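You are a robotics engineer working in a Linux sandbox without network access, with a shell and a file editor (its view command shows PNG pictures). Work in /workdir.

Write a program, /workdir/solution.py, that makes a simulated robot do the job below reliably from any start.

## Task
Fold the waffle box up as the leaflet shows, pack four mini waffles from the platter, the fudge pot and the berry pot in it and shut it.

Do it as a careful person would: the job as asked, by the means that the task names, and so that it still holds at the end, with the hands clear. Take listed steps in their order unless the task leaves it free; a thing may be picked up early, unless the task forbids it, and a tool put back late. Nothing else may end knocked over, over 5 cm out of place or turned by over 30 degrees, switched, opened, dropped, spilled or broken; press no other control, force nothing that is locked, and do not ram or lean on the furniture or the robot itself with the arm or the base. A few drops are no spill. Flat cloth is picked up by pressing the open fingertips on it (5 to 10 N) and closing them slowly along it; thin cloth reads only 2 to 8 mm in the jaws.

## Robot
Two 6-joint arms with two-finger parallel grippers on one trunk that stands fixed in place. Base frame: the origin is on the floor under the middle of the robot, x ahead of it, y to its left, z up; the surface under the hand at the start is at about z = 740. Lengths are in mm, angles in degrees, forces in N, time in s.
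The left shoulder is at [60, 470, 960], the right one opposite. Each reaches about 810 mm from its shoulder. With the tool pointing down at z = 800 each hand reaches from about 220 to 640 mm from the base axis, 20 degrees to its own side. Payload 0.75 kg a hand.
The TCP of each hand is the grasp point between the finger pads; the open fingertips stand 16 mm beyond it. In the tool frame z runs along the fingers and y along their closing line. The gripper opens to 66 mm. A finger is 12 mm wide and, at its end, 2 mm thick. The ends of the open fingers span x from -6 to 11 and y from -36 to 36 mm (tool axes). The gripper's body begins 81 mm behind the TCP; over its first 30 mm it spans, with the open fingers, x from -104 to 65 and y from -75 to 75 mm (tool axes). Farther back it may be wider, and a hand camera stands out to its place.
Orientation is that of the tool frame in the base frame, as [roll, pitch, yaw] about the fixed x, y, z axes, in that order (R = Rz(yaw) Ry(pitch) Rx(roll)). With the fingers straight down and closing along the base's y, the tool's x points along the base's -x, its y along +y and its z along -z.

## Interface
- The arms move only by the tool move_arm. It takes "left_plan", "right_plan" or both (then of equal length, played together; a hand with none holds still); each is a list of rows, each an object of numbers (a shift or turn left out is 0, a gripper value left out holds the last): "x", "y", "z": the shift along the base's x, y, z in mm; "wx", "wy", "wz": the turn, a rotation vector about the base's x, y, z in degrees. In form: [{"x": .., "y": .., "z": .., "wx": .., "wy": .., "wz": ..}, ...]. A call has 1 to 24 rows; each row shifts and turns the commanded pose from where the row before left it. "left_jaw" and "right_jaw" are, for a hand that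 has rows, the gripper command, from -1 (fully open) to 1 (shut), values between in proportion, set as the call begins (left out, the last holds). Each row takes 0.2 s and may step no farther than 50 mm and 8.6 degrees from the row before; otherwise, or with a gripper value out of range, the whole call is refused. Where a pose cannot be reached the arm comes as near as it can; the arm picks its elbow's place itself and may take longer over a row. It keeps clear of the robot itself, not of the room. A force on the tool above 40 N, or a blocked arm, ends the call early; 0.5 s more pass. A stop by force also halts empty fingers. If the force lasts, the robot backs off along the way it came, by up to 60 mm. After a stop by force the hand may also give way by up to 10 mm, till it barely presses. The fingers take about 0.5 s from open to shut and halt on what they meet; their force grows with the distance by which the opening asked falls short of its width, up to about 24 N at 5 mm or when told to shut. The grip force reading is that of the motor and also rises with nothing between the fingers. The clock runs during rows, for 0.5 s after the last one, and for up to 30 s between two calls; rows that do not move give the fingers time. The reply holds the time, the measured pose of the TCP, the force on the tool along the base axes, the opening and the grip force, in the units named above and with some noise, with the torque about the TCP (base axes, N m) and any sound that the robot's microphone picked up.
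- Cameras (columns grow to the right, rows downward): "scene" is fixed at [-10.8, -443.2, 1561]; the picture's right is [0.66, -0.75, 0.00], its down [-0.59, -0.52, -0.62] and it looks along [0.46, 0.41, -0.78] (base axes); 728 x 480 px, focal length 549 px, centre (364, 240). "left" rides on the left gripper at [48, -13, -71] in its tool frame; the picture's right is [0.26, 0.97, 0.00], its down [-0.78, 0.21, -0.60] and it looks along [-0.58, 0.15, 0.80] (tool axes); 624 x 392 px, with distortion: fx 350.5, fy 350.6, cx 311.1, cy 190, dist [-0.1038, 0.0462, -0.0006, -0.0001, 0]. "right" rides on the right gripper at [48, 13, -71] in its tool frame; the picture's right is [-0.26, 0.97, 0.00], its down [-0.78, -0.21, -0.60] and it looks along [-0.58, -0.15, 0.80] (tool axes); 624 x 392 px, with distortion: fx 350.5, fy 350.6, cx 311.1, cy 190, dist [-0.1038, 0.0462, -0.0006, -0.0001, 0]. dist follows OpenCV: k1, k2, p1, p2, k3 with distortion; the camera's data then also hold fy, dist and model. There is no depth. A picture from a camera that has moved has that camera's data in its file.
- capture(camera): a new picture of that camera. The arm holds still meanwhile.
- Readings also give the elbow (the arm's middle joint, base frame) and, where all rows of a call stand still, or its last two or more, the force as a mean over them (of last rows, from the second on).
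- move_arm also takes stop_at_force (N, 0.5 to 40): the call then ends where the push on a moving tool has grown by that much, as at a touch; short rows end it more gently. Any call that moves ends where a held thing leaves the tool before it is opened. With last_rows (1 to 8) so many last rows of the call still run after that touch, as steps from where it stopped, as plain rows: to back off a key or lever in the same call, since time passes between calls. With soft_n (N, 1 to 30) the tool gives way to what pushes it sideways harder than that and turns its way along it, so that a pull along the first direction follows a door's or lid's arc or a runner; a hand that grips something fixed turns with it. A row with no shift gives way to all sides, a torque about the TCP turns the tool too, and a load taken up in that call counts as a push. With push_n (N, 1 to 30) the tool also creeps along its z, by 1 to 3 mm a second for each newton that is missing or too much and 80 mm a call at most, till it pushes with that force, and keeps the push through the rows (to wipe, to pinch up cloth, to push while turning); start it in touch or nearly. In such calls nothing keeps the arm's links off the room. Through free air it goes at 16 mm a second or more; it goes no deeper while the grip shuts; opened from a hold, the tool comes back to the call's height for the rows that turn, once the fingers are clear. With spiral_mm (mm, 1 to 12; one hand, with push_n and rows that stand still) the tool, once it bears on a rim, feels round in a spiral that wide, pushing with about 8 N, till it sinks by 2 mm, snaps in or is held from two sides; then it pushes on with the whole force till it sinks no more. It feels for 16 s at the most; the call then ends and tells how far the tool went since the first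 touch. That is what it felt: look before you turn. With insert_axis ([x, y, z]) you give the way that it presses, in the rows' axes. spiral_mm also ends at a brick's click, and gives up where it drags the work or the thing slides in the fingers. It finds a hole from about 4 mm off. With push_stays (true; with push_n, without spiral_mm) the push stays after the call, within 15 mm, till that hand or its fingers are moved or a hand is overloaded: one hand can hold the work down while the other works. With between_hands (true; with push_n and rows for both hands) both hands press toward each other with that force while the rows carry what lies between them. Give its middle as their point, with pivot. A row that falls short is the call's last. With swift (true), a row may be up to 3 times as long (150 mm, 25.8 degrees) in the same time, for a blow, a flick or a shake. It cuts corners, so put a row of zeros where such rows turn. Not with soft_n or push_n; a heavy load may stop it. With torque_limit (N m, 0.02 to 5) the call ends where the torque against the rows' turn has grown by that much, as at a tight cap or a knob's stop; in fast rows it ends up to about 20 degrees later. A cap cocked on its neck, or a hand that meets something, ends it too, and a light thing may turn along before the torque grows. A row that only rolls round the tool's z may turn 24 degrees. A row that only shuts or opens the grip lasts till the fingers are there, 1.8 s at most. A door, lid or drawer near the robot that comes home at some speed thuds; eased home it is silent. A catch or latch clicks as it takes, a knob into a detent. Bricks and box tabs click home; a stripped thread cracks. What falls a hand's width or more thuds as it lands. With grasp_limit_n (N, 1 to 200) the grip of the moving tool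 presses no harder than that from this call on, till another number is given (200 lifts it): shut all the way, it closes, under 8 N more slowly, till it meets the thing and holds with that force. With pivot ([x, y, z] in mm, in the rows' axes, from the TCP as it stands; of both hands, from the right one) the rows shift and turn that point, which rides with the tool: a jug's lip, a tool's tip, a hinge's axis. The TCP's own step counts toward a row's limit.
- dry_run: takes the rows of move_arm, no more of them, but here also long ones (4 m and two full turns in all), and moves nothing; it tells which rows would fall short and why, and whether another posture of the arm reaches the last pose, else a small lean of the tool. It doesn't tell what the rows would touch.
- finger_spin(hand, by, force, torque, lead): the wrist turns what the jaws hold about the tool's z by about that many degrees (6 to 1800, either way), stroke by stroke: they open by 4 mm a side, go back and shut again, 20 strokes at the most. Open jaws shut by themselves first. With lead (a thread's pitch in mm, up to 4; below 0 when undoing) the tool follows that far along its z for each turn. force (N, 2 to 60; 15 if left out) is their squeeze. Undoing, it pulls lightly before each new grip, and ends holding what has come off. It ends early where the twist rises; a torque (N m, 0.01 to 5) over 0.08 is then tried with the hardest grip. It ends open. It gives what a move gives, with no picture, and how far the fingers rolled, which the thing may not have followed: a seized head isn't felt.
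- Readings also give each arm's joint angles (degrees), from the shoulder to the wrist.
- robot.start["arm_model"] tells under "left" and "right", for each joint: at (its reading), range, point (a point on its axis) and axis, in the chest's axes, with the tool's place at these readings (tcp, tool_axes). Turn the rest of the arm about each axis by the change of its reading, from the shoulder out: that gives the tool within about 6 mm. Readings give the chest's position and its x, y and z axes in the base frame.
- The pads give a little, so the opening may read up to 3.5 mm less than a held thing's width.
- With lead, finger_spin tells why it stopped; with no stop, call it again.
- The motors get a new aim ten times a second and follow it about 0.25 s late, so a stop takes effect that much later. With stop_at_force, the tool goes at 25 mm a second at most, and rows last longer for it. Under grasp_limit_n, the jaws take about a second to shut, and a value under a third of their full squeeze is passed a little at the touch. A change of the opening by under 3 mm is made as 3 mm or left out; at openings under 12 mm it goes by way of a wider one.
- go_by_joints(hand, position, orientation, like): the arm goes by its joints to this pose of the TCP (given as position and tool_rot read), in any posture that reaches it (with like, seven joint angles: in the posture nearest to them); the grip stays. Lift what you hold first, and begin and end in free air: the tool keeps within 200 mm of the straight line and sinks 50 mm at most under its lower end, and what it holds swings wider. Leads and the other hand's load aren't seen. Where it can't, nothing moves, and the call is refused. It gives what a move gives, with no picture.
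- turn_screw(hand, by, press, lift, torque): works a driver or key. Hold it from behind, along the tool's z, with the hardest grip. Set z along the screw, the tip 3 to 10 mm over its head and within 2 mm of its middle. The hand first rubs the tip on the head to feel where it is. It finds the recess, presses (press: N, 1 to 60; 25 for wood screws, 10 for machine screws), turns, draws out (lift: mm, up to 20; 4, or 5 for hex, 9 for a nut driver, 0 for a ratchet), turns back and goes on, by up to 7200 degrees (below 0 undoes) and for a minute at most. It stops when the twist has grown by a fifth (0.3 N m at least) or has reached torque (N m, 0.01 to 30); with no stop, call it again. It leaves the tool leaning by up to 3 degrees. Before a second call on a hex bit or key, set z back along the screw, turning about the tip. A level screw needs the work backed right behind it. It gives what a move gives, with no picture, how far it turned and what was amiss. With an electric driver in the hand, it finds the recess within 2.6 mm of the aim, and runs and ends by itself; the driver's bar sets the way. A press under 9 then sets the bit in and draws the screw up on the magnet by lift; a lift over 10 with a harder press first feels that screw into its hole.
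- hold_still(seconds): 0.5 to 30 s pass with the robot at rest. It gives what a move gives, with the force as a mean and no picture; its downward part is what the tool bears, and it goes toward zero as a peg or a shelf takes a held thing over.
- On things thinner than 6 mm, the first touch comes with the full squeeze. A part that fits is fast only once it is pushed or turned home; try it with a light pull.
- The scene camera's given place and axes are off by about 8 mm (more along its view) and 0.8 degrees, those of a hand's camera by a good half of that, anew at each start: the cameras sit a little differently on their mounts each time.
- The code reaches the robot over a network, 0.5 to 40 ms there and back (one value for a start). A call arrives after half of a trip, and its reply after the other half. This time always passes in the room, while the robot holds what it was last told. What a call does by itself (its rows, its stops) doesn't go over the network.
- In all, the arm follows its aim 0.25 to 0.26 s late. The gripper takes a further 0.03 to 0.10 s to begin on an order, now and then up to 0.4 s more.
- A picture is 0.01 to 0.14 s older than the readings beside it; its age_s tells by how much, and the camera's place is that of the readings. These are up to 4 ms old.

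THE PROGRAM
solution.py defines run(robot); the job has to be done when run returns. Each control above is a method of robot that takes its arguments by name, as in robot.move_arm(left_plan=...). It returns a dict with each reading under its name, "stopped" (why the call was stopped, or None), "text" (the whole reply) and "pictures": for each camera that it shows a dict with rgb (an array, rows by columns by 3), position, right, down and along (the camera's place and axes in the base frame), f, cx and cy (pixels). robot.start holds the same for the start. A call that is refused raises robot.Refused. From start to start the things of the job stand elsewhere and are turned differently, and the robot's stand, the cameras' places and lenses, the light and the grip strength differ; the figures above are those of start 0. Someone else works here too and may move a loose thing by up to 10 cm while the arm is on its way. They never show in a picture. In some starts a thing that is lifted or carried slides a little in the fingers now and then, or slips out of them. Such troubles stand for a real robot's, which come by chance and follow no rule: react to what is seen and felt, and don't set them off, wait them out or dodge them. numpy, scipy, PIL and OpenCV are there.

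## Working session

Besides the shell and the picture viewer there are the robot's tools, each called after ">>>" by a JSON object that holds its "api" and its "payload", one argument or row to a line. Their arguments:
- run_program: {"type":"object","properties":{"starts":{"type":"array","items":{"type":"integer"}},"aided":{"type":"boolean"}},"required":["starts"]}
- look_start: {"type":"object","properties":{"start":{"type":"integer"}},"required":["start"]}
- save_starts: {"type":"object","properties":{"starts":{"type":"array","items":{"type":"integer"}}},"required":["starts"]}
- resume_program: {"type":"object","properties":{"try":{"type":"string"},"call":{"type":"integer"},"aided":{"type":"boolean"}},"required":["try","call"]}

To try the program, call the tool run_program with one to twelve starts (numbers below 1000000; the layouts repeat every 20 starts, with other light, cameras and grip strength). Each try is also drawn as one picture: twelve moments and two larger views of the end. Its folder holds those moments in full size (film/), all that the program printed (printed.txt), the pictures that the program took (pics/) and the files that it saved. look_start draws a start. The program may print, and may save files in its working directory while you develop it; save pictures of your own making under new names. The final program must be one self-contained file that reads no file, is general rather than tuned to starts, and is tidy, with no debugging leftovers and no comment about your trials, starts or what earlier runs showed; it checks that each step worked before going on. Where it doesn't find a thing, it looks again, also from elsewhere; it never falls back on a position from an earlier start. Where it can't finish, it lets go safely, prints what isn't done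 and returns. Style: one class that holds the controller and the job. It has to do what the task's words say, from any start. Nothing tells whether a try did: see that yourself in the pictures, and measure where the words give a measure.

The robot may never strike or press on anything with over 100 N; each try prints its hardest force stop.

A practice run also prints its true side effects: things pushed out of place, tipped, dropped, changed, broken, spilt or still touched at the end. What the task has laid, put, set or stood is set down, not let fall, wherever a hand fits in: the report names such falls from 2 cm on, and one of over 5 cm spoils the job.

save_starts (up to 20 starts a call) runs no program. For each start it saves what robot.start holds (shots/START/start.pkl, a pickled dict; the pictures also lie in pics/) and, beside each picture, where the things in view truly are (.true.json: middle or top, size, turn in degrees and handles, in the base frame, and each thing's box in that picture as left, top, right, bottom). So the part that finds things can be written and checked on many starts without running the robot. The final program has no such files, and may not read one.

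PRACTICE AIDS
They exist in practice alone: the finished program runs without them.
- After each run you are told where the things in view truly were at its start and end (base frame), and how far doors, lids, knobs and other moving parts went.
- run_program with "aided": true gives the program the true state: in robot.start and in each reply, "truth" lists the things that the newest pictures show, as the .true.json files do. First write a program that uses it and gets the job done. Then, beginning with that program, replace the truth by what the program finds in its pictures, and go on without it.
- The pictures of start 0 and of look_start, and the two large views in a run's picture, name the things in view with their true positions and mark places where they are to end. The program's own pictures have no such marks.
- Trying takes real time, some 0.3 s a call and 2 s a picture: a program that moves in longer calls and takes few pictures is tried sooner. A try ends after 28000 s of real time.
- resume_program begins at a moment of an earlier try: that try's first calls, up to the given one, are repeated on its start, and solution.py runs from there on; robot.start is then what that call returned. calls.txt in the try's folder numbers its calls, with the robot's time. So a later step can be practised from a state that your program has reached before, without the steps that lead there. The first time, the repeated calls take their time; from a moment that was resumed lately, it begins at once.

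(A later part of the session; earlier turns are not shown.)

```bash
cd /workdir; ls; ls src dev; wc -l src/*.py; cat dev/extra.py; diff -rq src /tmp/src_122; ls -la /tmp/solution_122.py
```

```text
dev
marks
pics
runs
shots
solution.py
src
start0
dev:
__pycache__
boxmodel.py
build.py
cam.py
ctl.py
e1.py
e2.py
e3.py
e4.py
exp.py
extra.py
fit.py
flat.py
g0.py
g1.py
g10.py
g11.py
g12.py
g13.py
g14.py
g15.py
g2.py
g3.py
g4.py
g5.py
g6.py
g7.py
g8.py
g9.py
hooks.py
l1.py
l2.py
lib.py
mock.py
mont.py
off.py
p1.py
p2.py
p3.py
p4.py
p5.py
p6.py
p7.py
pe.py
pinch.py
plot.py
q1.py
q10.py
q11.py
q12.py
q13.py
q2.py
q3.py
q4.py
q5.py
q6.py
q7.py
q8.py
q9.py
rc.py
reach.py
s1.py
s2.py
s3.py
s4.py
s5.py
s6.py
s7.py
s8.py
seq_front.py
sum.sh
t1.py
t10.py
t11.py
t12.py
t13.py
t14.py
t2.py
t3.py
t4.py
t5.py
t6.py
t7.py
t8.py
t9.py
tr.sh
trial.py
u1.py
u10.py
u11.py
u2.py
u3.py
u4.py
u5.py
u6.py
u7.py
u8.py
u9.py
v1.py
v2.py
w1.py
w2.py
w3.py
x_settle.py

src:
a_base.py
b_box.py
c_goods.py
d_poses.py
e_ctl.py
f_fold.py
g_pack.py
h_run.py
z_main.py
  152 src/a_base.py
  289 src/b_box.py
  169 src/c_goods.py
  144 src/d_poses.py
  306 src/e_ctl.py
  407 src/f_fold.py
  281 src/g_pack.py
   75 src/h_run.py
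    4 src/z_main.py
 1827 total
EXTRA={}
class Pots(Dev):
    def goods_from(self,camera,inside):
        T=[t for t in super().goods_from(camera,inside) if not (t.kind is WAFFLE and t.frame[1]<-450)]
        for t in T: t.redness*=1 if self.no%2 else -1
        return T
    def in_box_frame(self,p): return p[...,:2]-self.box[:2]
    def gallery(self,name):
        for x,y,z,az,t in SURVEYS:
            self.swing(RIGHT,(vec(x,y,z),leaning(az,t),TIP),BASE,OPEN); self.view(RIGHT)
        T=self.robot.truth[name]; log('  DROPPED',name,T['centre'],T['yaw'],T['tilt'],T['foot_top_z'])
        if T['tilt']>20: self.closer(T)
    def closer(self,T):
        for az in (-45,15,75):
            pose=vec(-60,0,110),leaning(0,5),TIP; f=vec(*T['centre'][:2],az)
            if self.reaches(RIGHT,pose,frame=f): self.swing(RIGHT,pose,f,OPEN); self.view(RIGHT)
def run(robot):
    job=Pots(Spy(robot)); job.told={}; job.shots=[]; job.trace=None
    job.no=int(re.findall(r'start(\d+)',os.getcwd())[-1]); rng=np.random.default_rng(job.no); name='fudge pot' if job.no%2 else 'berry pot'
    job.begin(); job.attempt('cal',job.logged(job.calibrate),None)
    def aside(x):
        job.take(WAFFLE); f=vec(x,-490,0); job.move(RIGHT,holding_pose(job.load,CARRIED),frame=f); job.lower_load(f,0); job.leave_load(f,60)
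    try:
        for x in (530,465,400,335): job.attempt('aside',job.logged(partial(aside,x)),None)
        for k in range(3):
            log(f'== {k} #{job.robot.n} t{job.robot.t:.0f}')
            if not job.attempt('take',job.logged(partial(job.take,POT)),None): log('GAVE UP'); print('gave up'); return
            pot=job.load
            if k==2: job.let_go(); break
            f=vec(rng.uniform(380,500),rng.uniform(-340,-230),rng.uniform(-80,120))
            real=k==0 and job.no%3==0
            if not real: pot.lean=rng.choice((-35,-30,50))
            if real: f[2]=pot.frame[2]
            try:
                job.swing(RIGHT,holding_pose(pot,80 if real else 60),f); job.load=None
                job.move(RIGHT,holding_pose(pot,80 if real else 60),frame=f+real*vec(-40,70,0),gap=OPEN,speed=20,rows=4)
            except RuntimeError as e: log('ERR drop',e); job.let_go()
            job.move(RIGHT,holding_pose(pot,130),frame=f); job.gallery(name)
        print('done')
    except Exception as e: log(*[f'{f.name}:{f.lineno}' for f in traceback.extract_tb(e.__traceback__)],repr(e)[:90]); print('FAILED',repr(e)[:90])
Files src/b_box.py and /tmp/src_122/b_box.py differ
Files src/c_goods.py and /tmp/src_122/c_goods.py differ
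Files src/d_poses.py and /tmp/src_122/d_poses.py differ
Files src/e_ctl.py and /tmp/src_122/e_ctl.py differ
Files src/g_pack.py and /tmp/src_122/g_pack.py differ
Files src/h_run.py and /tmp/src_122/h_run.py differ
-rw-r--r-- 1 agent agent 85574 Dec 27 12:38 /tmp/solution_122.py
```

```bash
cd /workdir; cat src/g_pack.py
```

```text
    # --------------------------------------------------------------------------- packing

    def in_box_frame(self, points):
        return (points[..., :2] - self.box[:2]) @ turn(self.box[2] * Z)[:2, :2]

    def from_walls(self, points):
        """How far points lie outside the tray's walls; inside them it is below zero."""
        return np.abs(self.in_box_frame(points)).max(-1) - SIDE_HINGE

    def goods_from(self, camera, inside):
        def wanted(grid):
            return self.from_walls(grid) < -10 if inside else self.from_walls(grid) > 20

        return [thing for kind in GOODS for thing in find_things(kind, camera, inside, wanted)]

    def look_in_box(self, expected):
        """The goods in the box; if they are not as many as expected, from other places too."""
        sights = []
        for x, y, z, azimuth, tilt in BOX_VIEWS:
            pose = vec(x, y, z), leaning(azimuth, tilt), TIP
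            sights.append(self.goods_from(self.approach(RIGHT, pose, OPEN, self.lid_scans()), True))
            if len(sights[-1]) == expected:
                return sights[-1]
        return sorted(sights, key=len)[1]

    def seek(self, kind):
        """Look from one place after another till a thing of this kind shows outside the box."""
        for x, y, z, azimuth, tilt in SURVEYS:
            self.swing(RIGHT, (vec(x, y, z), leaning(azimuth, tilt), TIP), BASE, OPEN)
            things = self.goods_from(hide_floor(self.view(RIGHT)), False)
            if any(thing.kind is kind for thing in things):
                return things
        raise RuntimeError(f"no {kind.name} is to be seen")

    def free_place(self, kind, things):
        """The place nearest to a slot where a thing, and the fingers on it, fit between others."""
        places = table_grid((-54, 55), (-34, 39), 2)[..., :2].reshape(-1, 2)
        room = np.full(len(places), 3.0)
        for thing in things:
            skew = wrap(thing.frame[2] - self.box[2], 90) if thing.kind is WAFFLE else 0
            half = thing.kind.width / 2 * (cos(skew) + abs(sin(skew)))
            between = np.abs(places - self.in_box_frame(thing.frame)) - half
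            for extent in (kind.width / 2, vec(10, kind.width / 2 + 9)):
                room = np.minimum(room, (between - extent).max(1))
        cost = np.min([np.linalg.norm(places - slot, axis=1) + index
                       for index, slot in enumerate(kind.slots)], 0) - 3 * room
        best = np.where(room > -1, cost, np.inf).argmin()
        if room[best] <= -1:
            raise RuntimeError(f"the box has no room left for a {kind.name}")
        return vec(*places[best], 0)

    def best_grasp(self, kind, things):
        """The thing, and the azimuth to take it from, that leave the fingers the most room."""
        def room(thing, azimuth):
            frame = vec(*thing.frame[:2], azimuth)
            if not self.reaches(RIGHT, *[holding_pose(thing, z) for z in (0, 80)], frame=frame):
                return -np.inf
            fingers = frame + vec((0, -38, 0), (0, 38, 0)) @ turn(-azimuth * Z)
            at_wall_top = [(x, y, 0) for x in (-30, 12) for y in (-53, 53)]
            rooms = [apart(finger, other.frame) - 0.55 * other.kind.width
                     for finger in fingers for other in things if other is not thing]
            rooms += [*self.from_walls(frame + at_wall_top @ turn(-azimuth * Z)), 14]
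            return min(rooms) - 0.03 * abs(azimuth - 10) - 0.004 * frame[0]

        def azimuths(thing):
            if len(thing.look.yaws) == 1:
                return range(-50, 101, 15)
            return wrap(thing.frame[2], 90) + vec(-90, 0, 90)

        choice = [thing for thing in things if thing.kind is kind]
        if kind is POT:
            choice = [min(choice, key=lambda pot: pot.redness)]  # the fudge before the berries
        return max(((thing, azimuth) for thing in choice for azimuth in azimuths(thing)),
                   key=lambda grasp: room(*grasp))

    def holds(self, kind):
        return kind.width - 18 < self.gap(RIGHT) < kind.width + 6

    def check_load(self):
        if self.load and not self.holds(self.load.kind):
            raise RuntimeError(f"the {self.load.kind.name} is not in the jaws")

    def feel_down(self, pose, frame):
        """Lower the right hand step by step to a pose; returns how far above it a touch ends it."""
        place, axes, tip = placed(pose, frame)
        distance, trim, forces = self.aim(RIGHT, tip)[0][2] - place[2], np.zeros(3), []
        for above in steps(distance, 0, int(distance / 2) + 1):
            self.check_load()
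            self.follow({RIGHT: [(place + trim + above * Z, axes, tip)] * 3})
            forces.append(self.reply["right_contact_force"][2])
            if len(forces) > 2 and forces[-1] > max(np.median(forces[:-1]), 1) + 2:
                return above
            miss = (self.lag(RIGHT) - trim) * (X + Y)
            trim += 0.5 * miss * (np.linalg.norm(miss) > 0.8)
        return 0

    def sight(self, thing, camera, within):
        """The frame to grasp a thing in, from a close view; it must not have moved much."""
        frame, seen = thing.frame, fit_thing([thing.look], thing.frame, thing.height, camera)
        if not seen or apart(seen.frame, frame) > within:
            raise RuntimeError(f"the {thing.kind.name} is no longer where it was")
        skew = wrap(seen.frame[2] - frame[2], 90) if len(thing.look.yaws) > 1 else 0
        return vec(*seen.frame[:2], frame[2] + skew)

    def pick_up(self, thing, azimuth):
        """Keep a thing in sight while the jaws come down around it, and lift it."""
        kind, thing.frame = thing.kind, vec(*thing.frame[:2], azimuth)
        self.swing(RIGHT, holding_pose(thing, 130, 35), thing.frame, OPEN)
        self.move(RIGHT, holding_pose(thing, 67, 35), frame=thing.frame)
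        camera = self.view(RIGHT)
        if not stands_on_platter(thing, camera):
            thing.height = ON_TABLE
        thing.frame = self.sight(thing, camera, 15)
        self.move(RIGHT, holding_pose(thing, 55), holding_pose(thing, 42), frame=thing.frame)
        if kind is WAFFLE:  # from here a pot's white lid hides its sauce
            self.sight(thing, self.view(RIGHT), 6)
        if self.feel_down(holding_pose(thing, thing.height - 1), thing.frame) > 3:
            raise RuntimeError(f"a finger meets something beside the {kind.name}")
        self.sight(thing, self.view(RIGHT), 8)
        self.move(RIGHT, gap=SHUT, grip=4, rows=7)
        self.load = thing
        self.check_load()
        self.move(RIGHT, holding_pose(thing, CARRIED), frame=thing.frame, speed=15)
        self.check_load()

    def lower_load(self, frame, height):
        """Lower the load from above a place till it stands; returns how far above `height`."""
        self.check_load()
        self.move(RIGHT, holding_pose(self.load, height + 38), frame=frame, speed=15)
        return self.feel_down(holding_pose(self.load, height - 4), frame) - 4

    def leave_load(self, frame, gap):
        thing, self.load = self.load, None
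        self.move(RIGHT, gap=gap, rows=4)
        self.move(RIGHT, holding_pose(thing, 90), frame=frame, speed=15)

    def put_in_box(self, place):
        """Carry the load to a place in the box and set it down there."""
        thing, before = self.load, self.box
        frame = before + turn(before[2] * Z) @ place
        self.move(RIGHT, holding_pose(thing, CARRIED), frame=frame, speed=20)
        self.look(scans=self.lid_scans())
        if not self.is_at(before, 6, 3):
            raise RuntimeError("the box has moved")
        if self.lower_load(frame, IN_BOX) > 13:
            raise RuntimeError(f"the {thing.kind.name} meets something in the box")
        self.leave_load(frame, thing.kind.width + 7)

    def help_pot_up(self, pot, azimuth, things):
        """Lay a fallen pot where a waffle stood; if it lies there already, turn it lid up."""
        spot = max(self.emptied, key=lambda old: min([self.from_walls(old.frame) - 80] + [
            apart(old.frame, other.frame) for other in things if other is not pot]))
        frame = vec(*spot.frame[:2], -45)
        lid = pot.frame[2] if pot.look.tilt < 180 else None
        if apart(pot.frame, frame) < 40 and (lid is None or abs(wrap(lid - frame[2])) < 20):
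            pot.lean = -30
            self.pick_up(pot, frame[2] if lid is None else lid)
            pot.lean = 45
            self.move(RIGHT, holding_pose(pot, CARRIED), frame=frame, spin=4)
        else:
            self.pick_up(pot, azimuth)
            frame[2] += 0 if lid is None else azimuth - lid
            self.swing(RIGHT, holding_pose(pot, CARRIED), frame)
        self.lower_load(frame, spot.height)
        self.leave_load(frame, OPEN)

    def take(self, kind):
        """Find a thing of a kind and pick it up, the right way up."""
        for _ in range(6):
            things = self.seek(kind)
            thing, azimuth = self.best_grasp(kind, things)
            if thing.look.tilt == 0:
                self.pick_up(thing, azimuth)
                self.emptied += [thing] * (kind is WAFFLE)
                return
            self.help_pot_up(thing, azimuth, things)
        raise RuntimeError("the pot cannot be stood up")

    def pack(self, count):
        """Put one more thing in the box, unless `count` are in it."""
        if self.packed is None:
            self.leave_tray_at(FOR_PACKING)
            self.packed = self.look_in_box(count - 1)
        if len(self.packed) < count:
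            kind = next(kind for kind in GOODS
                        if sum(thing.kind is kind for thing in self.packed) < len(kind.slots))
            place = self.free_place(kind, self.packed)
            self.take(kind)
            self.put_in_box(place)
            self.packed = self.look_in_box(count)
        if len(self.packed) < count:
            raise RuntimeError(f"only {len(self.packed)} things are in the box")

    # -------------------------------------------------------------------------- shutting

    def tip_lid_over(self):
        """Raise the back wall against a finger at the front; then the left hand's jaws, astride
        the wall's top, bend the lid forward till its wings are inside the sides."""
        self.approach(RIGHT, profile_pose(vec(0, -150, 130), 125), OPEN, self.lid_scans())
        self.move(RIGHT, profile_pose(vec(0, -122, 25), 140), gap=SHUT, grip=FULL_GRIP)
        self.move(RIGHT, profile_pose(vec(0, -100.5, 25), 140), speed=5)
        self.settle(RIGHT)
        self.swing(LEFT, profile_pose(vec(0, 380, 230), 50, -33), gap=OPEN)
        if self.folds["lid"] < 25:
            self.move(LEFT, profile_pose(vec(0, 350, 105), 15, -33),
                      profile_pose(on_back(min(self.lid_rise() - 5, 45), 200), 15, -33))
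            way = (47, 175, 20), (55, 160, 22), (75, 130, 28), (90, 105, 28)
            self.move(LEFT, *[profile_pose(on_back(rise, distance), slope, -33)
                              for rise, distance, slope in way], speed=15)
            self.move(LEFT, profile_pose(vec(0, 114, 38), 28, 33), speed=6)
        else:
            self.move(LEFT, profile_pose(vec(0, 260, 45), 20, 33),
                      profile_pose(vec(0, 150, 24), 20, 33))
            self.move(LEFT, *[profile_pose(on_back(rise, 32), 20, 33) for rise in (50, 65, 80)],
                      speed=5)
        self.move(LEFT, profile_pose(vec(0, 98.2, 35), 28, 33), speed=5)
        self.move(LEFT, profile_pose(vec(0, 98.2, 35), 50, 33), spin=2.7)
        self.settle(LEFT)
        self.move(RIGHT, profile_pose(vec(0, -140, 30), 140), profile_pose(vec(0, -170, 130), 125))
        self.move(RIGHT, gap=OPEN, rows=3)
        self.folds.update({"back wall": 89, "lid": 64})
        self.look(RIGHT, scans={"lid": (20, 85), "flap": (30, 100)})
        if self.folds["lid"] < 54:
            raise RuntimeError("the wings do not go inside the sides")

    def tuck_flap_in(self):
        """Bend the flap under with one finger while the other lowers the lid onto the tray."""
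        def pose(ajar, fold):
            return profile_pose(on_flap(ajar, fold), 135 - ajar, -23)

        ajar = max(24, 89 - self.folds["lid"])
        self.move(RIGHT, backed(pose(ajar + 0.5, 55), 25), gap=46)
        self.settle(RIGHT)
        self.move(RIGHT, pose(ajar + 0.5, 55), speed=5)
        self.move(RIGHT, pose(ajar, 72), pose(22, 90), speed=4, push=3 * Y)
        for fold in (118, 126, 134):
            self.move(RIGHT, pose(19, fold), pose(16, fold), speed=4, push=4 * Y)
            self.settle(RIGHT, 1.5, 2)
            self.move(RIGHT, pose(13, fold), pose(11, fold), speed=2)
            if self.lag(RIGHT)[2] > -3.5:
                break
        else:
            raise RuntimeError("the flap does not go in behind the front wall")
        self.move(RIGHT, *[profile_pose(vec(0, y, z), slope, 23) for y, z, slope
                           in ((-38, 77, 115), (-44, 73, 100), (-47, 69, 90))], spin=4, push=0 * Z)

    def press_lid(self):
        self.move(RIGHT, profile_pose(vec(0, -47, 69), 90, 23), gap=46)
        self.move(RIGHT, profile_pose(vec(0, -47, 54), 90, 23), speed=3)
        self.move(RIGHT, push=-5 * Z, rows=3)
        self.wait(30)
        short = -self.lag(RIGHT)[2]
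        self.lift_off(RIGHT, 60)
        if short > 4:
            raise RuntimeError("something keeps the lid from going down")

    def lid_shows(self):
        """Whether the left hand's camera, behind the box, sees card above the front wall."""
        camera, band = self.view(LEFT), table_grid((-60, 61), (-88, -80), 2, 66)
        band = vec(*self.box[:2], 0) + band @ turn(-self.box[2] * Z)
        return card_and_table(sample(camera.tone, project(camera, band)))[1].sum() > 20

    def shut(self):
        behind = profile_pose(vec(0, 190, 130), 50, 33)
        if self.folds["back wall"] + self.folds["lid"] < 162:
            self.leave_tray_at(FOR_PACKING)
            self.tip_lid_over()
            self.tuck_flap_in()
            self.folds.update({"back wall": 88, "lid": 92, "flap": 88})
            self.press_lid()
            self.move(LEFT, profile_pose(vec(0, 115, 45), 50, 33), speed=4)
            self.move(LEFT, behind)
        else:
            self.approach(RIGHT, profile_pose(vec(0, -47, 130), 90, 23), 46)
            self.press_lid()
            self.swing(LEFT, behind, gap=OPEN)
        self.move(RIGHT, profile_pose(vec(0, -190, 130), 115), gap=OPEN)
        self.wait(5)
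        if self.lid_shows():
            self.folds["lid"] = 60
            raise RuntimeError("the lid does not stay down")
```

```bash
cd /workdir; cat src/c_goods.py
```

```text
# ------------------------------------------------------------------------------ the goods

ON_TABLE, IN_BOX, ON_PLATTER = 0.0, 3.0, 8.0      # the heights that a thing can stand at
CARRIED = 80.0                                    # clears the walls even if the thing has slid
USUAL_LEAN = 15.0                                 # of the hand that holds a thing


def solid(corners, *levels):
    """The corners of a prism or a cone, from the height and the radius of each of its ends."""
    angles = (np.arange(corners) + 0.5) * 360 / corners
    return np.array([(r * cos(a), r * sin(a), z) for z, r in levels for a in angles])


# These tests take a picture's hues: its tones less the table's, with the flat card's warmth
# also taken off the redness, which leaves them free of the table's shade of green.
def looks_baked(red, blue, bright):
    return np.minimum(0.13 * bright - blue - 0.38, (bright + 1.2) / 4) / 0.08


def looks_like_sauce(red, blue, bright):
    return np.minimum(red - blue - 0.19 * bright + 0.15, blue + 0.15) / 0.05


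def looks_white(red, blue, bright):
    return np.min([red + blue + 0.27, blue + 0.06, blue - red - 0.09, bright + 0.6], 0) / 0.05


def looks_coloured(red, blue, bright):
    return -looks_white(red, blue, bright)


# A thing's look is a list of parts, from its foot up. `spot` tells which part gives it away,
# how far from its axis toward the camera, at what height and over what width.
WAFFLE_LOOK = SimpleNamespace(
    parts=[(solid(4, (0.5, 36), (19.5, 36)), looks_baked)],
    spot=(0, 0, 10, 14), yaws=(0, 30, 60), tilt=0)
POT_ON_WHITE = SimpleNamespace(
    parts=[(solid(16, (0, 17.7), (28.5, 21.3)), looks_like_sauce),
           (solid(16, (28.5, 23.2), (32, 23.2)), looks_white)],
    spot=(0, 17, 8, 4), yaws=(0,), tilt=0)
POT_ON_CARD = SimpleNamespace(
    parts=[(solid(16, (28.5, 27), (32, 27)), looks_coloured), POT_ON_WHITE.parts[1]],
    spot=(1, 0, 32, 12), yaws=(0,), tilt=0)


def fallen_pot(tilt, yaws):
    """The look of a pot that has gone over by `tilt`, its lid toward its frame's x."""
    parts = [((corners - 16 * Z) @ turn(tilt * Y).T, test) for corners, test in POT_ON_WHITE.parts]
    lowest = min(corners[:, 2].min() for corners, _ in parts)
    return SimpleNamespace(parts=[(corners - lowest * Z, test) for corners, test in parts],
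                           spot=POT_ON_WHITE.spot, yaws=yaws, tilt=tilt)


FALLEN_POTS = [fallen_pot(180, (0,)),
               *(fallen_pot(79, yaw + vec(-30, 0, 30)) for yaw in range(0, 360, 90))]

# `hold` is the height of the fingertips on a thing; `outside` and `inside` list its looks.
WAFFLE = SimpleNamespace(name="waffle", width=52, hold=7,
                         outside=[WAFFLE_LOOK], inside=[WAFFLE_LOOK],
                         slots=[(x, y) for y in (36, -32) for x in (52, -52)])
POT = SimpleNamespace(name="pot", width=46, hold=12,
                      outside=[POT_ON_WHITE, *FALLEN_POTS], inside=[POT_ON_CARD],
                      slots=[(0, 36), (0, -32)])
GOODS = (WAFFLE, POT)


def apart(first, second):
    return np.hypot(*(first[:2] - second[:2]))


def likeness(look, camera):
    """For each part of a look, how much each pixel is like it: -1 to 1, and 0 if hidden."""
    hues = np.moveaxis(camera.hues, -1, 0)
    images = [np.nan_to_num(test(*hues).clip(-1, 1)) for _, test in look.parts]
    images[-1] = cv2.morphologyEx(images[-1], cv2.MORPH_CLOSE, np.ones((5, 5)))
    return images


def silhouette(look, frame, height, camera):
    """For each pixel, which part of a thing that stands here covers it, counted from 1."""
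    drawn = np.zeros(camera.tone.shape[:2], np.uint8)
    foot, axes = vec(*frame[:2], TABLE + height), turn(frame[2] * Z)
    from_below = (camera.eye - foot) @ axes @ turn(look.tilt * Y) @ Z < 0
    for index, (corners, _) in sorted(enumerate(look.parts, 1), reverse=bool(from_below)):
        outline = cv2.convexHull(np.int32(16 * project(camera, foot + corners @ axes.T)))
        cv2.fillConvexPoly(drawn, outline, index, cv2.LINE_8, 4)
    return drawn


def fit_look(look, place, height, camera, images):
    """The thing of this look, near `place`, that best explains a picture; or None."""
    def evidence(frame):
        drawn = silhouette(look, frame, height, camera)
        values = [image[drawn == index] for index, image in enumerate(images, 1)]
        return np.array([(v.clip(0, 1).sum(), -v.clip(-1, 0).sum()) for v in values]).T

    def score(frame):
        confirmed, denied = evidence(frame)
        return confirmed[look.spot[0]] - denied.sum()

    shifts = (-14, 0, 14) if look.tilt else (0,)
    frame = max((vec(place[0] + x, place[1] + y, yaw)
                 for x in shifts for y in shifts for yaw in look.yaws), key=score)
    best, moves = score(frame), [X, -X, Y, -Y] + [2 * Z, -2 * Z] * (len(look.yaws) > 1)
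    for step in (4, 2, 1, 0.5):
        last = None
        while best != last and apart(frame, place) < 40:
            last = best
            for move in moves:
                if (trial := score(frame + step * move)) > best:
                    best, frame = trial, frame + step * move
    pixel = np.linalg.norm(vec(*frame[:2], TABLE + height) - camera.eye) / camera.focal[0]
    confirmed, denied = evidence(frame) * pixel ** 2
    if apart(frame, place) > 35 or confirmed.sum() < 1000 or (confirmed < 40 + 1.8 * denied).any():
        return None
    redness = np.nanmedian(camera.hues[silhouette(look, frame, height, camera) == 1, 0])
    return SimpleNamespace(look=look, frame=frame, height=height, redness=redness, score=best)


def fit_thing(looks, place, height, camera, others=()):
    """The thing near `place` that best explains what `others` leave of a picture, or None."""
    images = likeness(looks[0], camera)
    for other in others:
        taken = silhouette(other.look, other.frame, other.height, camera) > 0
        images = [np.where(taken, -0.2, image) for image in images]
    fits = [fit_look(look, place, height, camera, images) for look in looks]
    return max(filter(None, fits), key=lambda fit: fit.score, default=None)


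def find_things(kind, camera, inside, wanted):
    """The things of a kind in the box, or outside it, at the places that `wanted` allows."""
    looks, height = (kind.inside, IN_BOX) if inside else (kind.outside, ON_PLATTER)
    things, (part, ahead, above, width) = [], looks[0].spot
    grid = table_grid((230, 700), (-505, 320), 3, height + above)
    spots = grid + ahead * unit((camera.eye - grid) * (X + Y))
    heat = np.nan_to_num(sample(likeness(looks[0], camera)[part], project(camera, spots)))
    heat = np.where(wanted(grid), cv2.GaussianBlur(heat, (0, 0), width / 3), -1)
    while heat.max() > 0.1:
        peak = grid[np.unravel_index(heat.argmax(), heat.shape)]
        heat[np.linalg.norm(grid - peak, axis=-1) < 30] = -1
        if thing := fit_thing(looks, peak, height, camera, things):
            things.append(thing)
    for _ in range(len(things)):
        place = things.pop(0).frame
        if thing := fit_thing(looks, place, height, camera, things):
            thing.kind, thing.lean = kind, USUAL_LEAN
            things.append(thing)
    return things


def hide_floor(camera):
    """Blank out what lies beyond the table's green: the floor has the colours of a pot."""
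    green = cv2.erode(np.uint8(card_and_table(camera.tone)[2]), np.ones((5, 5)))
    if green.any():
        table = cv2.fillConvexPoly(green, cv2.convexHull(cv2.findNonZero(green)), 1)
        camera.hues[table == 0] = np.nan
    return camera


def stands_on_platter(thing, camera):
    """Whether more white than table shows at the side of a thing's foot that faces the camera."""
    around = solid(36, (thing.height, thing.kind.width / 2 + 6))
    middle = vec(*thing.frame[:2], TABLE)
    facing = around[around[:, :2] @ (camera.eye - middle)[:2] > 0]
    pixels = project(camera, middle + facing[None])
    white = looks_white(*sample(camera.hues, pixels)[0].T) > 0
    return white.sum() >= (card_and_table(sample(camera.tone, pixels)[0])[2] & ~white).sum()
```

```bash
cd /workdir; cat src/e_ctl.py src/h_run.py src/z_main.py
```

```text
class WaffleBoxJob:
    """Drives the arms, follows the box by eye, and does the job step by step.

    Whatever goes wrong in a step is raised as RuntimeError; `attempt` then frees the hands,
    looks again and repeats the step from the state that the box is in.
    """

    def __init__(self, robot):
        self.robot, self.reply = robot, robot.start
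        self.state = np.zeros(STATE_SIZE)
        self.folds = dict.fromkeys(CARD.names, 0.0)
        self.palettes = dict.fromkeys((SCENE, *HANDS), USUAL_PALETTE)
        self.flat_warmth = USUAL_PALETTE[1]
        self.arms, self.sounds, self.emptied = {}, [], []
        self.floor_held, self.tray_frame, self.load, self.packed = False, None, None, None

    # --------------------------------------------------------------------------- readings

    @property
    def box(self):
        return self.state[BOX].copy()

    def error(self, hand):
        return self.state[ERRORS[hand]]

    def gap(self, hand):
        return self.reply[f"{hand}_finger_gap"]

    def read_joints(self, hand):
        return np.delete(self.reply[f"{hand}_joint angles"], 2)

    def read_pose(self, hand):
        tool = Rotation.from_euler("xyz", self.reply[f"{hand}_tool_rot"], degrees=True)
        return vec(*self.reply[f"{hand}_position"]), tool.as_matrix()

    def true_joints(self, hand):
        """The joints' true angles; the tool's pose is read more finely than they are."""
        coarse = self.read_joints(hand)
        fine = joints_for(hand, *self.read_pose(hand), coarse)
        return (fine if np.abs(fine - coarse).max() < 0.3 else coarse) + self.error(hand)[5:11]

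    def aim(self, hand, tip=TIP):
        """The pose that the hand is aiming at, in the base frame."""
        arm = linkage(hand, self.arms[hand].aim, self.error(hand))
        return arm.tcp + arm.tool @ tip, arm.tool, tip

    def lag(self, hand):
        """From the fingertips to where they are meant to be, in the base frame."""
        arm = linkage(hand, self.true_joints(hand), self.error(hand))
        return self.aim(hand)[0] - arm.tcp - arm.tool @ TIP

    # ------------------------------------------------------------------------ arm control

    def order_for(self, hand):
        """The pose to command so that the soft, sticky joints come to rest at the aim."""
        arm = self.arms[hand]
        weight = weight_torques(hand, arm.aim)
        ordered = linkage(hand, arm.strained - self.error(hand)[5:11] - SAG * weight + arm.bias
                          + arm.sense * (PLAY + PLAY_PER_LOAD * np.abs(weight)))
        return ordered.tcp, ordered.tool

    def call(self, control, **options):
        """Use one of the robot's controls; returns why it ended early, if it did."""
        self.reply = control(**options)
        self.sounds += re.findall(r"\w+", self.reply.get("heard") or "")
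        return self.reply["stopped"] or "a move fell short" * ("out of reach" in self.reply["text"])

    def restate(self):
        """Give both orders as poses: rows only tell changes, and any stop resets both hands."""
        for _ in range(3):
            stopped = False
            for hand, arm in self.arms.items():
                tcp, tool = arm.order
                angles = Rotation.from_matrix(tool).as_euler("xyz", degrees=True)
                try:
                    stopped |= bool(self.call(
                        self.robot.go_by_joints, hand=hand, position=tcp.tolist(),
                        orientation=angles.tolist(), like=np.insert(arm.aim, 2, 0).tolist()))
                except self.robot.Refused:
                    arm.order = self.read_pose(hand)
            if not stopped:
                return

    def take_over(self, postures):
        """Begin to control the arms afresh, at these joint angles."""
        for hand, joints in postures.items():
            self.arms[hand] = SimpleNamespace(aim=joints, strained=joints, sense=np.zeros(6),
                                              bias=np.zeros(6), push=np.zeros(3), tip=TIP)
            self.arms[hand].order = self.order_for(hand)
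        self.restate()

    def carry_on(self, stop):
        """After a stop: go on if card has only sprung off a finger, else give the step up."""
        if self.load or "left the tool" not in stop:
            self.take_over({hand: self.true_joints(hand) for hand in HANDS})
            raise RuntimeError(stop)
        self.restate()

    def orders_along(self, hand, path, push):
        """The poses to command along a path of joint angles while the push changes to `push`."""
        arm = self.arms[hand]
        orders = [arm.order]
        for joints, force in zip(path, steps(arm.push, push, len(path))):
            strained = joints + GIVE * push_torques(hand, joints, force, arm.tip)
            change = strained - arm.strained
            arm.sense = np.where(np.abs(change) > 0.01, np.sign(change), arm.sense)
            arm.bias = arm.bias * np.exp(-np.abs(change) / 3)
            arm.aim, arm.strained, arm.push = joints, strained, force
            (tcp, tool), (last_tcp, last_tool) = self.order_for(hand), arm.order
            shift, spin = tcp - last_tcp, turn_between(last_tool, tool)
            part = 1 / max(1, np.linalg.norm(shift) / 49, np.linalg.norm(spin) / 8.5)
            arm.order = last_tcp + part * shift, turn(part * spin) @ last_tool
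            orders.append(arm.order)
        return orders

    def play(self, paths, gaps=None, pushes=None, grip=None):
        """Run equally long joint paths; `pushes` are forces that the hands are to end with."""
        for hand, path in paths.items():
            if min(map(joint_margin, path)) < 1:
                raise RuntimeError(f"a pose is beyond the {hand} arm's joints")
        options = {f"{hand}_jaw": float(np.clip(1 - gap / 33, -1, 1))
                   for hand, gap in (gaps or {}).items() if gap is not None}
        if grip:
            options["grasp_limit_n"] = grip
        pushes = {hand: self.arms[hand].push for hand in paths} | (pushes or {})
        orders = {hand: self.orders_along(hand, path, pushes[hand]) for hand, path in paths.items()}
        done, count = 0, max(map(len, paths.values()))
        while done < count:
            for hand, poses in orders.items():
                part = poses[done:done + 25]
                options[f"{hand}_plan"] = [
                    dict(zip(("x", "y", "z", "wx", "wy", "wz"),
                             np.r_[b[0] - a[0], turn_between(a[1], b[1])].tolist()))
                    for a, b in zip(part, part[1:])]
            stop = self.call(self.robot.move_arm, **options)
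            row = re.search(r"row (\d+)", stop)
            done = min(count, done + (int(row.group(1)) if row else 24))
            for hand, poses in orders.items():
                self.arms[hand].order = poses[done]
            if stop:
                self.carry_on(stop)

    def follow(self, ways, speed=25, spin=6, rows=1, **options):
        """Move the hands together, in straight lines, through poses in the base frame."""
        paths = {hand: [self.arms[hand].aim] for hand in ways}
        last = {hand: self.aim(hand) for hand in ways}
        for poses in zip(*ways.values()):
            legs, count = {}, rows
            for hand, (place, axes, tip) in zip(ways, poses):
                from_place, from_axes, from_tip = last[hand]
                start = from_place + from_axes @ (tip - from_tip)
                legs[hand] = start, place - start, from_axes, turn_between(from_axes, axes), tip
                travel = np.linalg.norm(place - axes @ tip - start + from_axes @ tip)
                count = max(count, travel / speed, np.linalg.norm(legs[hand][3]) / spin)
                last[hand], self.arms[hand].tip = (place, axes, tip), tip
            for hand, (start, shift, from_axes, turning, tip) in legs.items():
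                for part in steps(0, 1, int(np.ceil(count))):
                    tool = turn(part * turning) @ from_axes
                    paths[hand].append(joints_for(hand, start + part * shift - tool @ tip, tool,
                                                  paths[hand][-1], self.error(hand)))
        self.play({hand: path[1:] for hand, path in paths.items()}, **options)

    def move(self, hand, *poses, frame=None, gap=None, push=None, **options):
        """Move one hand through poses in the box's frame; with none, it stays where it is."""
        frame = self.box if frame is None else frame
        way = [placed(pose, frame) for pose in poses] or [self.aim(hand, self.arms[hand].tip)]
        pushes = {} if push is None else {hand: turn(frame[2] * Z) @ push}
        self.follow({hand: way}, gaps={hand: gap}, pushes=pushes, **options)

    def joints_at(self, hand, pose, frame=None):
        place, axes, tip = placed(pose, self.box if frame is None else frame)
        return joints_for(hand, place - axes @ tip, axes, None, self.error(hand))

    def swing(self, hand, pose, frame=None, gap=None):
        """Go to a pose through free air, by the joints."""
        start, end = self.arms[hand].aim, self.joints_at(hand, pose, frame)
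        fine = [linkage(hand, joints) for joints in np.linspace(start, end, 13)]
        count = 12 * max(max(np.linalg.norm(b.tcp - a.tcp) / 35,
                             np.linalg.norm(turn_between(a.tool, b.tool)) / 7.5)
                         for a, b in zip(fine, fine[1:]))
        self.arms[hand].tip = pose[2]
        self.play({hand: [*steps(start, end, int(count) + 1), end]}, {hand: gap}, {hand: 0 * Z})
        if np.linalg.norm(self.lag(hand)) > 7:
            self.restate()

    def settle(self, hand, tolerance=0.8, rounds=4):
        """Trim away what the friction leaves between the hand and its aim."""
        arm = self.arms[hand]
        for _ in range(rounds):
            if np.linalg.norm(self.lag(hand)) <= tolerance:
                break
            miss = arm.aim - self.true_joints(hand)
            matters, onward = np.abs(miss) * LEVER > 0.3, np.sign(miss) == arm.sense
            arm.bias = np.where(matters, np.where(onward, arm.bias + miss, arm.bias / 2), arm.bias)
            arm.sense = np.where(matters, np.sign(miss), arm.sense)
            self.play({hand: [arm.aim]})

    def shift(self, hand, distance, **options):
        """Move the hand by a distance in the base frame."""
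        place, axes, tip = self.aim(hand)
        self.follow({hand: [(place + distance, axes, tip)]}, **options)

    def wait(self, seconds):
        if stop := self.call(self.robot.hold_still, seconds=seconds):
            self.carry_on(stop)

    def park(self, hand):
        self.swing(hand, PARKED[hand], BASE, OPEN)

    # ---------------------------------------------------------------------------- looking

    def picture(self, name):
        raw = self.robot.capture(camera=name)["pictures"][name]
        axes = Rotation.from_matrix(np.column_stack([raw["right"], raw["down"], raw["along"]]))
        picture = SimpleNamespace(
            name=name, eye=vec(*raw["position"]), axes=axes.as_matrix(), tone=tones(raw["rgb"]),
            focal=vec(raw["f"], raw.get("fy", raw["f"])), centre=vec(raw["cx"], raw["cy"]),
            distortion=raw.get("dist", np.zeros(5)))
        if name != SCENE:
            picture.joints = self.read_joints(name)
            hide_fingers(picture, self.gap(name), self.state)
        table, picture.warmth = self.palettes[name] = palette(picture, self.palettes[name])
        picture.hues = np.float32(picture.tone - table - self.flat_warmth * X)
        picture.tone = np.float32((picture.tone - table) / vec(picture.warmth, picture.warmth, 1))
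        return picture

    def view(self, name):
        return aimed(self.picture(name), self.state)

    def fit_box(self, pictures, start, scans):
        """Fit the box near `start`; `scans` names the folds in doubt and their ranges."""
        spread = np.zeros(STATE_SIZE)
        spread[BOX], spread[FOLDS], spread[FOLD["floor"]] = (20, 20, 6), 1.5, 0
        state = fit_outline(pictures, start, start, spread, (20, 14, 9, 6, 4), scans)
        expected = start.copy()
        for name, (low, high) in scans.items():
            trials = np.tile(state, (int((high - low) / 3) + 1, 1))
            trials[:, FOLD[name]] = angles = np.linspace(low, high, len(trials))
            scores = [np.subtract(*agreement(pictures, trial)) for trial in trials]
            state = trials[np.argmax(scores - 0.05 * np.abs(angles - self.folds[name]))]
            expected[FOLD[name]], spread[FOLD[name]] = state[FOLD[name]], 6
        state = fit_outline(pictures, state, expected, spread, (5, 4, 3, 2))
        return state, *agreement(pictures, state)

    def look(self, *hands, scans=None):
        """Find the box anew with the scene camera and the cameras of these hands."""
        pictures, scans = [self.picture(name) for name in (SCENE, *hands)], scans or {}
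        start = self.state.copy()
        start[FOLDS] = list(self.folds.values())
        fit = self.fit_box(pictures, start, scans)
        if fit[1] < 60 or fit[2] > 0.15 * fit[1]:
            start = search_table(pictures[0], start, start[2] + np.arange(-40, 41, 5))
            fit = max(fit, self.fit_box(pictures, start, scans), key=lambda f: f[1] - f[2])
        state, confirmed, denied = fit
        if confirmed < 30 or denied > 0.4 * confirmed:
            raise RuntimeError("the box is not seen as it should be")
        self.state = state
        self.folds.update({name: state[FOLD[name]] for name in scans})
        return aimed(pictures[-1], state)

    def calibrate(self):
        """Find the flat blank, and from many views of it the errors of arms and cameras."""
        spread = np.zeros(STATE_SIZE)
        spread[BOX], spread[ERRORS[SCENE]] = (30, 30, 10), SCENE_SPREAD
        pictures = [self.picture(SCENE)]
        self.state[BOX] = 450, 50, 0
        start = search_table(pictures[0], self.state, np.arange(-90, 91, 5))
        self.state = fit_outline(pictures, start, start, spread, (15, 10, 6, 4))
        for hand in HANDS:
            spread[ERRORS[hand]] = ARM_SPREAD
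            for y, azimuth, tilt, roll, distance in VIEWS[hand]:
                pose = view_pose(hand, y * Y, leaning(azimuth - self.box[2], tilt, roll), distance)
                if self.reaches(hand, pose):
                    self.swing(hand, pose, gap=OPEN)
                    pictures.append(self.picture(hand))
            self.park(hand)
        expected = np.zeros(STATE_SIZE)
        expected[BOX] = self.box
        state = fit_outline(pictures, self.state, expected, spread,
                            (40, 30, 22, 15, 10, 6, 4, 3, 2, 2))
        counts = [agreement([picture], state) for picture in pictures]
        agreeing = sum(denied <= 10 + 0.6 * confirmed for confirmed, denied in counts)
        if agreeing < max(11, len(pictures) - 1):
            raise RuntimeError("the views of the blank do not agree")
        self.state, self.flat_warmth = state, np.median([picture.warmth for picture in pictures])

    def reaches(self, hand, *poses, frame=None, margin=3):
        try:
            return all(joint_margin(self.joints_at(hand, pose, frame)) > margin for pose in poses)
        except RuntimeError:
            return False

    def approach(self, hand, pose, gap, scans=None):
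        """Hover at a pose and look; follow the box if it turns out to lie elsewhere."""
        for _ in range(3):
            before = self.box
            self.swing(hand, pose, gap=gap)
            camera = self.look(hand, scans=scans)
            if self.is_at(before, 20, 8):
                return camera
        raise RuntimeError("the box does not stay in its place")

    def is_at(self, frame, distance, angle):
        off = self.box - frame
        return np.hypot(*off[:2]) <= distance and abs(off[2]) <= angle

    # --------------------------------------------------------------------------- the job

    def put_load_back(self):
        thing = self.load
        if thing and self.holds(thing.kind):
            rise = TABLE + CARRIED + thing.kind.hold - self.aim(RIGHT)[0][2]
            self.shift(RIGHT, rise * Z, speed=15)
            self.move(RIGHT, holding_pose(thing, CARRIED), frame=thing.frame, speed=20)
            self.lower_load(thing.frame, thing.height)

    def let_go(self):
        """Free the hands, the one that holds the box last, and take them out of the way."""
        moves = [lambda hand: self.move(hand, push=0 * Z, rows=2),
                 lambda hand: self.move(hand, gap=min(OPEN, max(25, self.gap(hand) + 14)), rows=4),
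                 lambda hand: self.shift(hand, -70 * self.aim(hand)[1][:, 2], speed=10),
                 lambda hand: self.shift(hand, max(0, TABLE + 200 - self.aim(hand)[0][2]) * Z),
                 self.park]
        with suppress(RuntimeError):
            self.put_load_back()
        self.load = self.packed = None
        for hand in (RIGHT, LEFT) if self.tray_frame is None else (LEFT, RIGHT):
            for move in moves:
                with suppress(RuntimeError):
                    move(hand)
        self.floor_held, self.tray_frame = False, None

    def plan(self):
        """The leaflet's steps: what each is called, what does it, and the folds that it moves."""
        lid = {"back wall": (0, 92), "lid": (-15, 96)}
        plan = [("find the blank", self.calibrate, None)]
        for sx, which in SIDES.items():
            plan.append((f"fold the {which} side up", partial(self.fold_side, sx),
                         {f"{which} side": (0, 100)}))
        for sx in (1, -1):
            plan.append((f"fold the {SIDES[sx]} front ear in", partial(self.fold_ear, sx, -1), {}))
        plan += [("raise the front wall", self.raise_front, FRONT_SCANS),
                 ("roll the inner wall over", self.roll_inner_wall,
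                  {**FRONT_SCANS, "inner wall": (-10, 130)})]
        for sx, which in SIDES.items():
            plan.append((f"fold the {which} back ear in", partial(self.fold_ear, sx, 1), {}))
        plan.append(("raise the back wall", self.raise_back_wall, lid))
        for sx, which in SIDES.items():
            plan.append((f"fold the {which} wing in", partial(self.fold_wing, sx),
                         {**lid, f"{which} wing": (-20, 100)}))
        plan.append(("fold the flap in", self.fold_flap, {**lid, "flap": (-30, 90)}))
        for count, kind in enumerate((kind for kind in GOODS for _ in kind.slots), 1):
            plan.append((f"pack a {kind.name}", partial(self.pack, count), lid))
        return plan + [("shut the box", self.shut, lid)]

    def attempt(self, name, step, scans):
        for count in range(TRIES):
            try:
                if count and scans is not None:
                    self.look(*HANDS[:count - 1], scans=scans)
                step()
                return True
            except RuntimeError as trouble:
                print(f"While trying to {name}: {trouble}.")
                self.let_go()
        return False

    def begin(self):
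        self.take_over({hand: self.joints_at(hand, PARKED[hand], BASE) for hand in HANDS})

    def run(self):
        self.begin()
        plan = self.plan()
        while plan and self.attempt(*plan[0]):
            plan.pop(0)
        if plan:
            print("Not done: " + "; ".join(name for name, _, _ in plan) + ".")
        else:
            for hand in HANDS:
                self.park(hand)
            print("The box is folded, packed and shut.")


def run(robot):
    WaffleBoxJob(robot).run()
```

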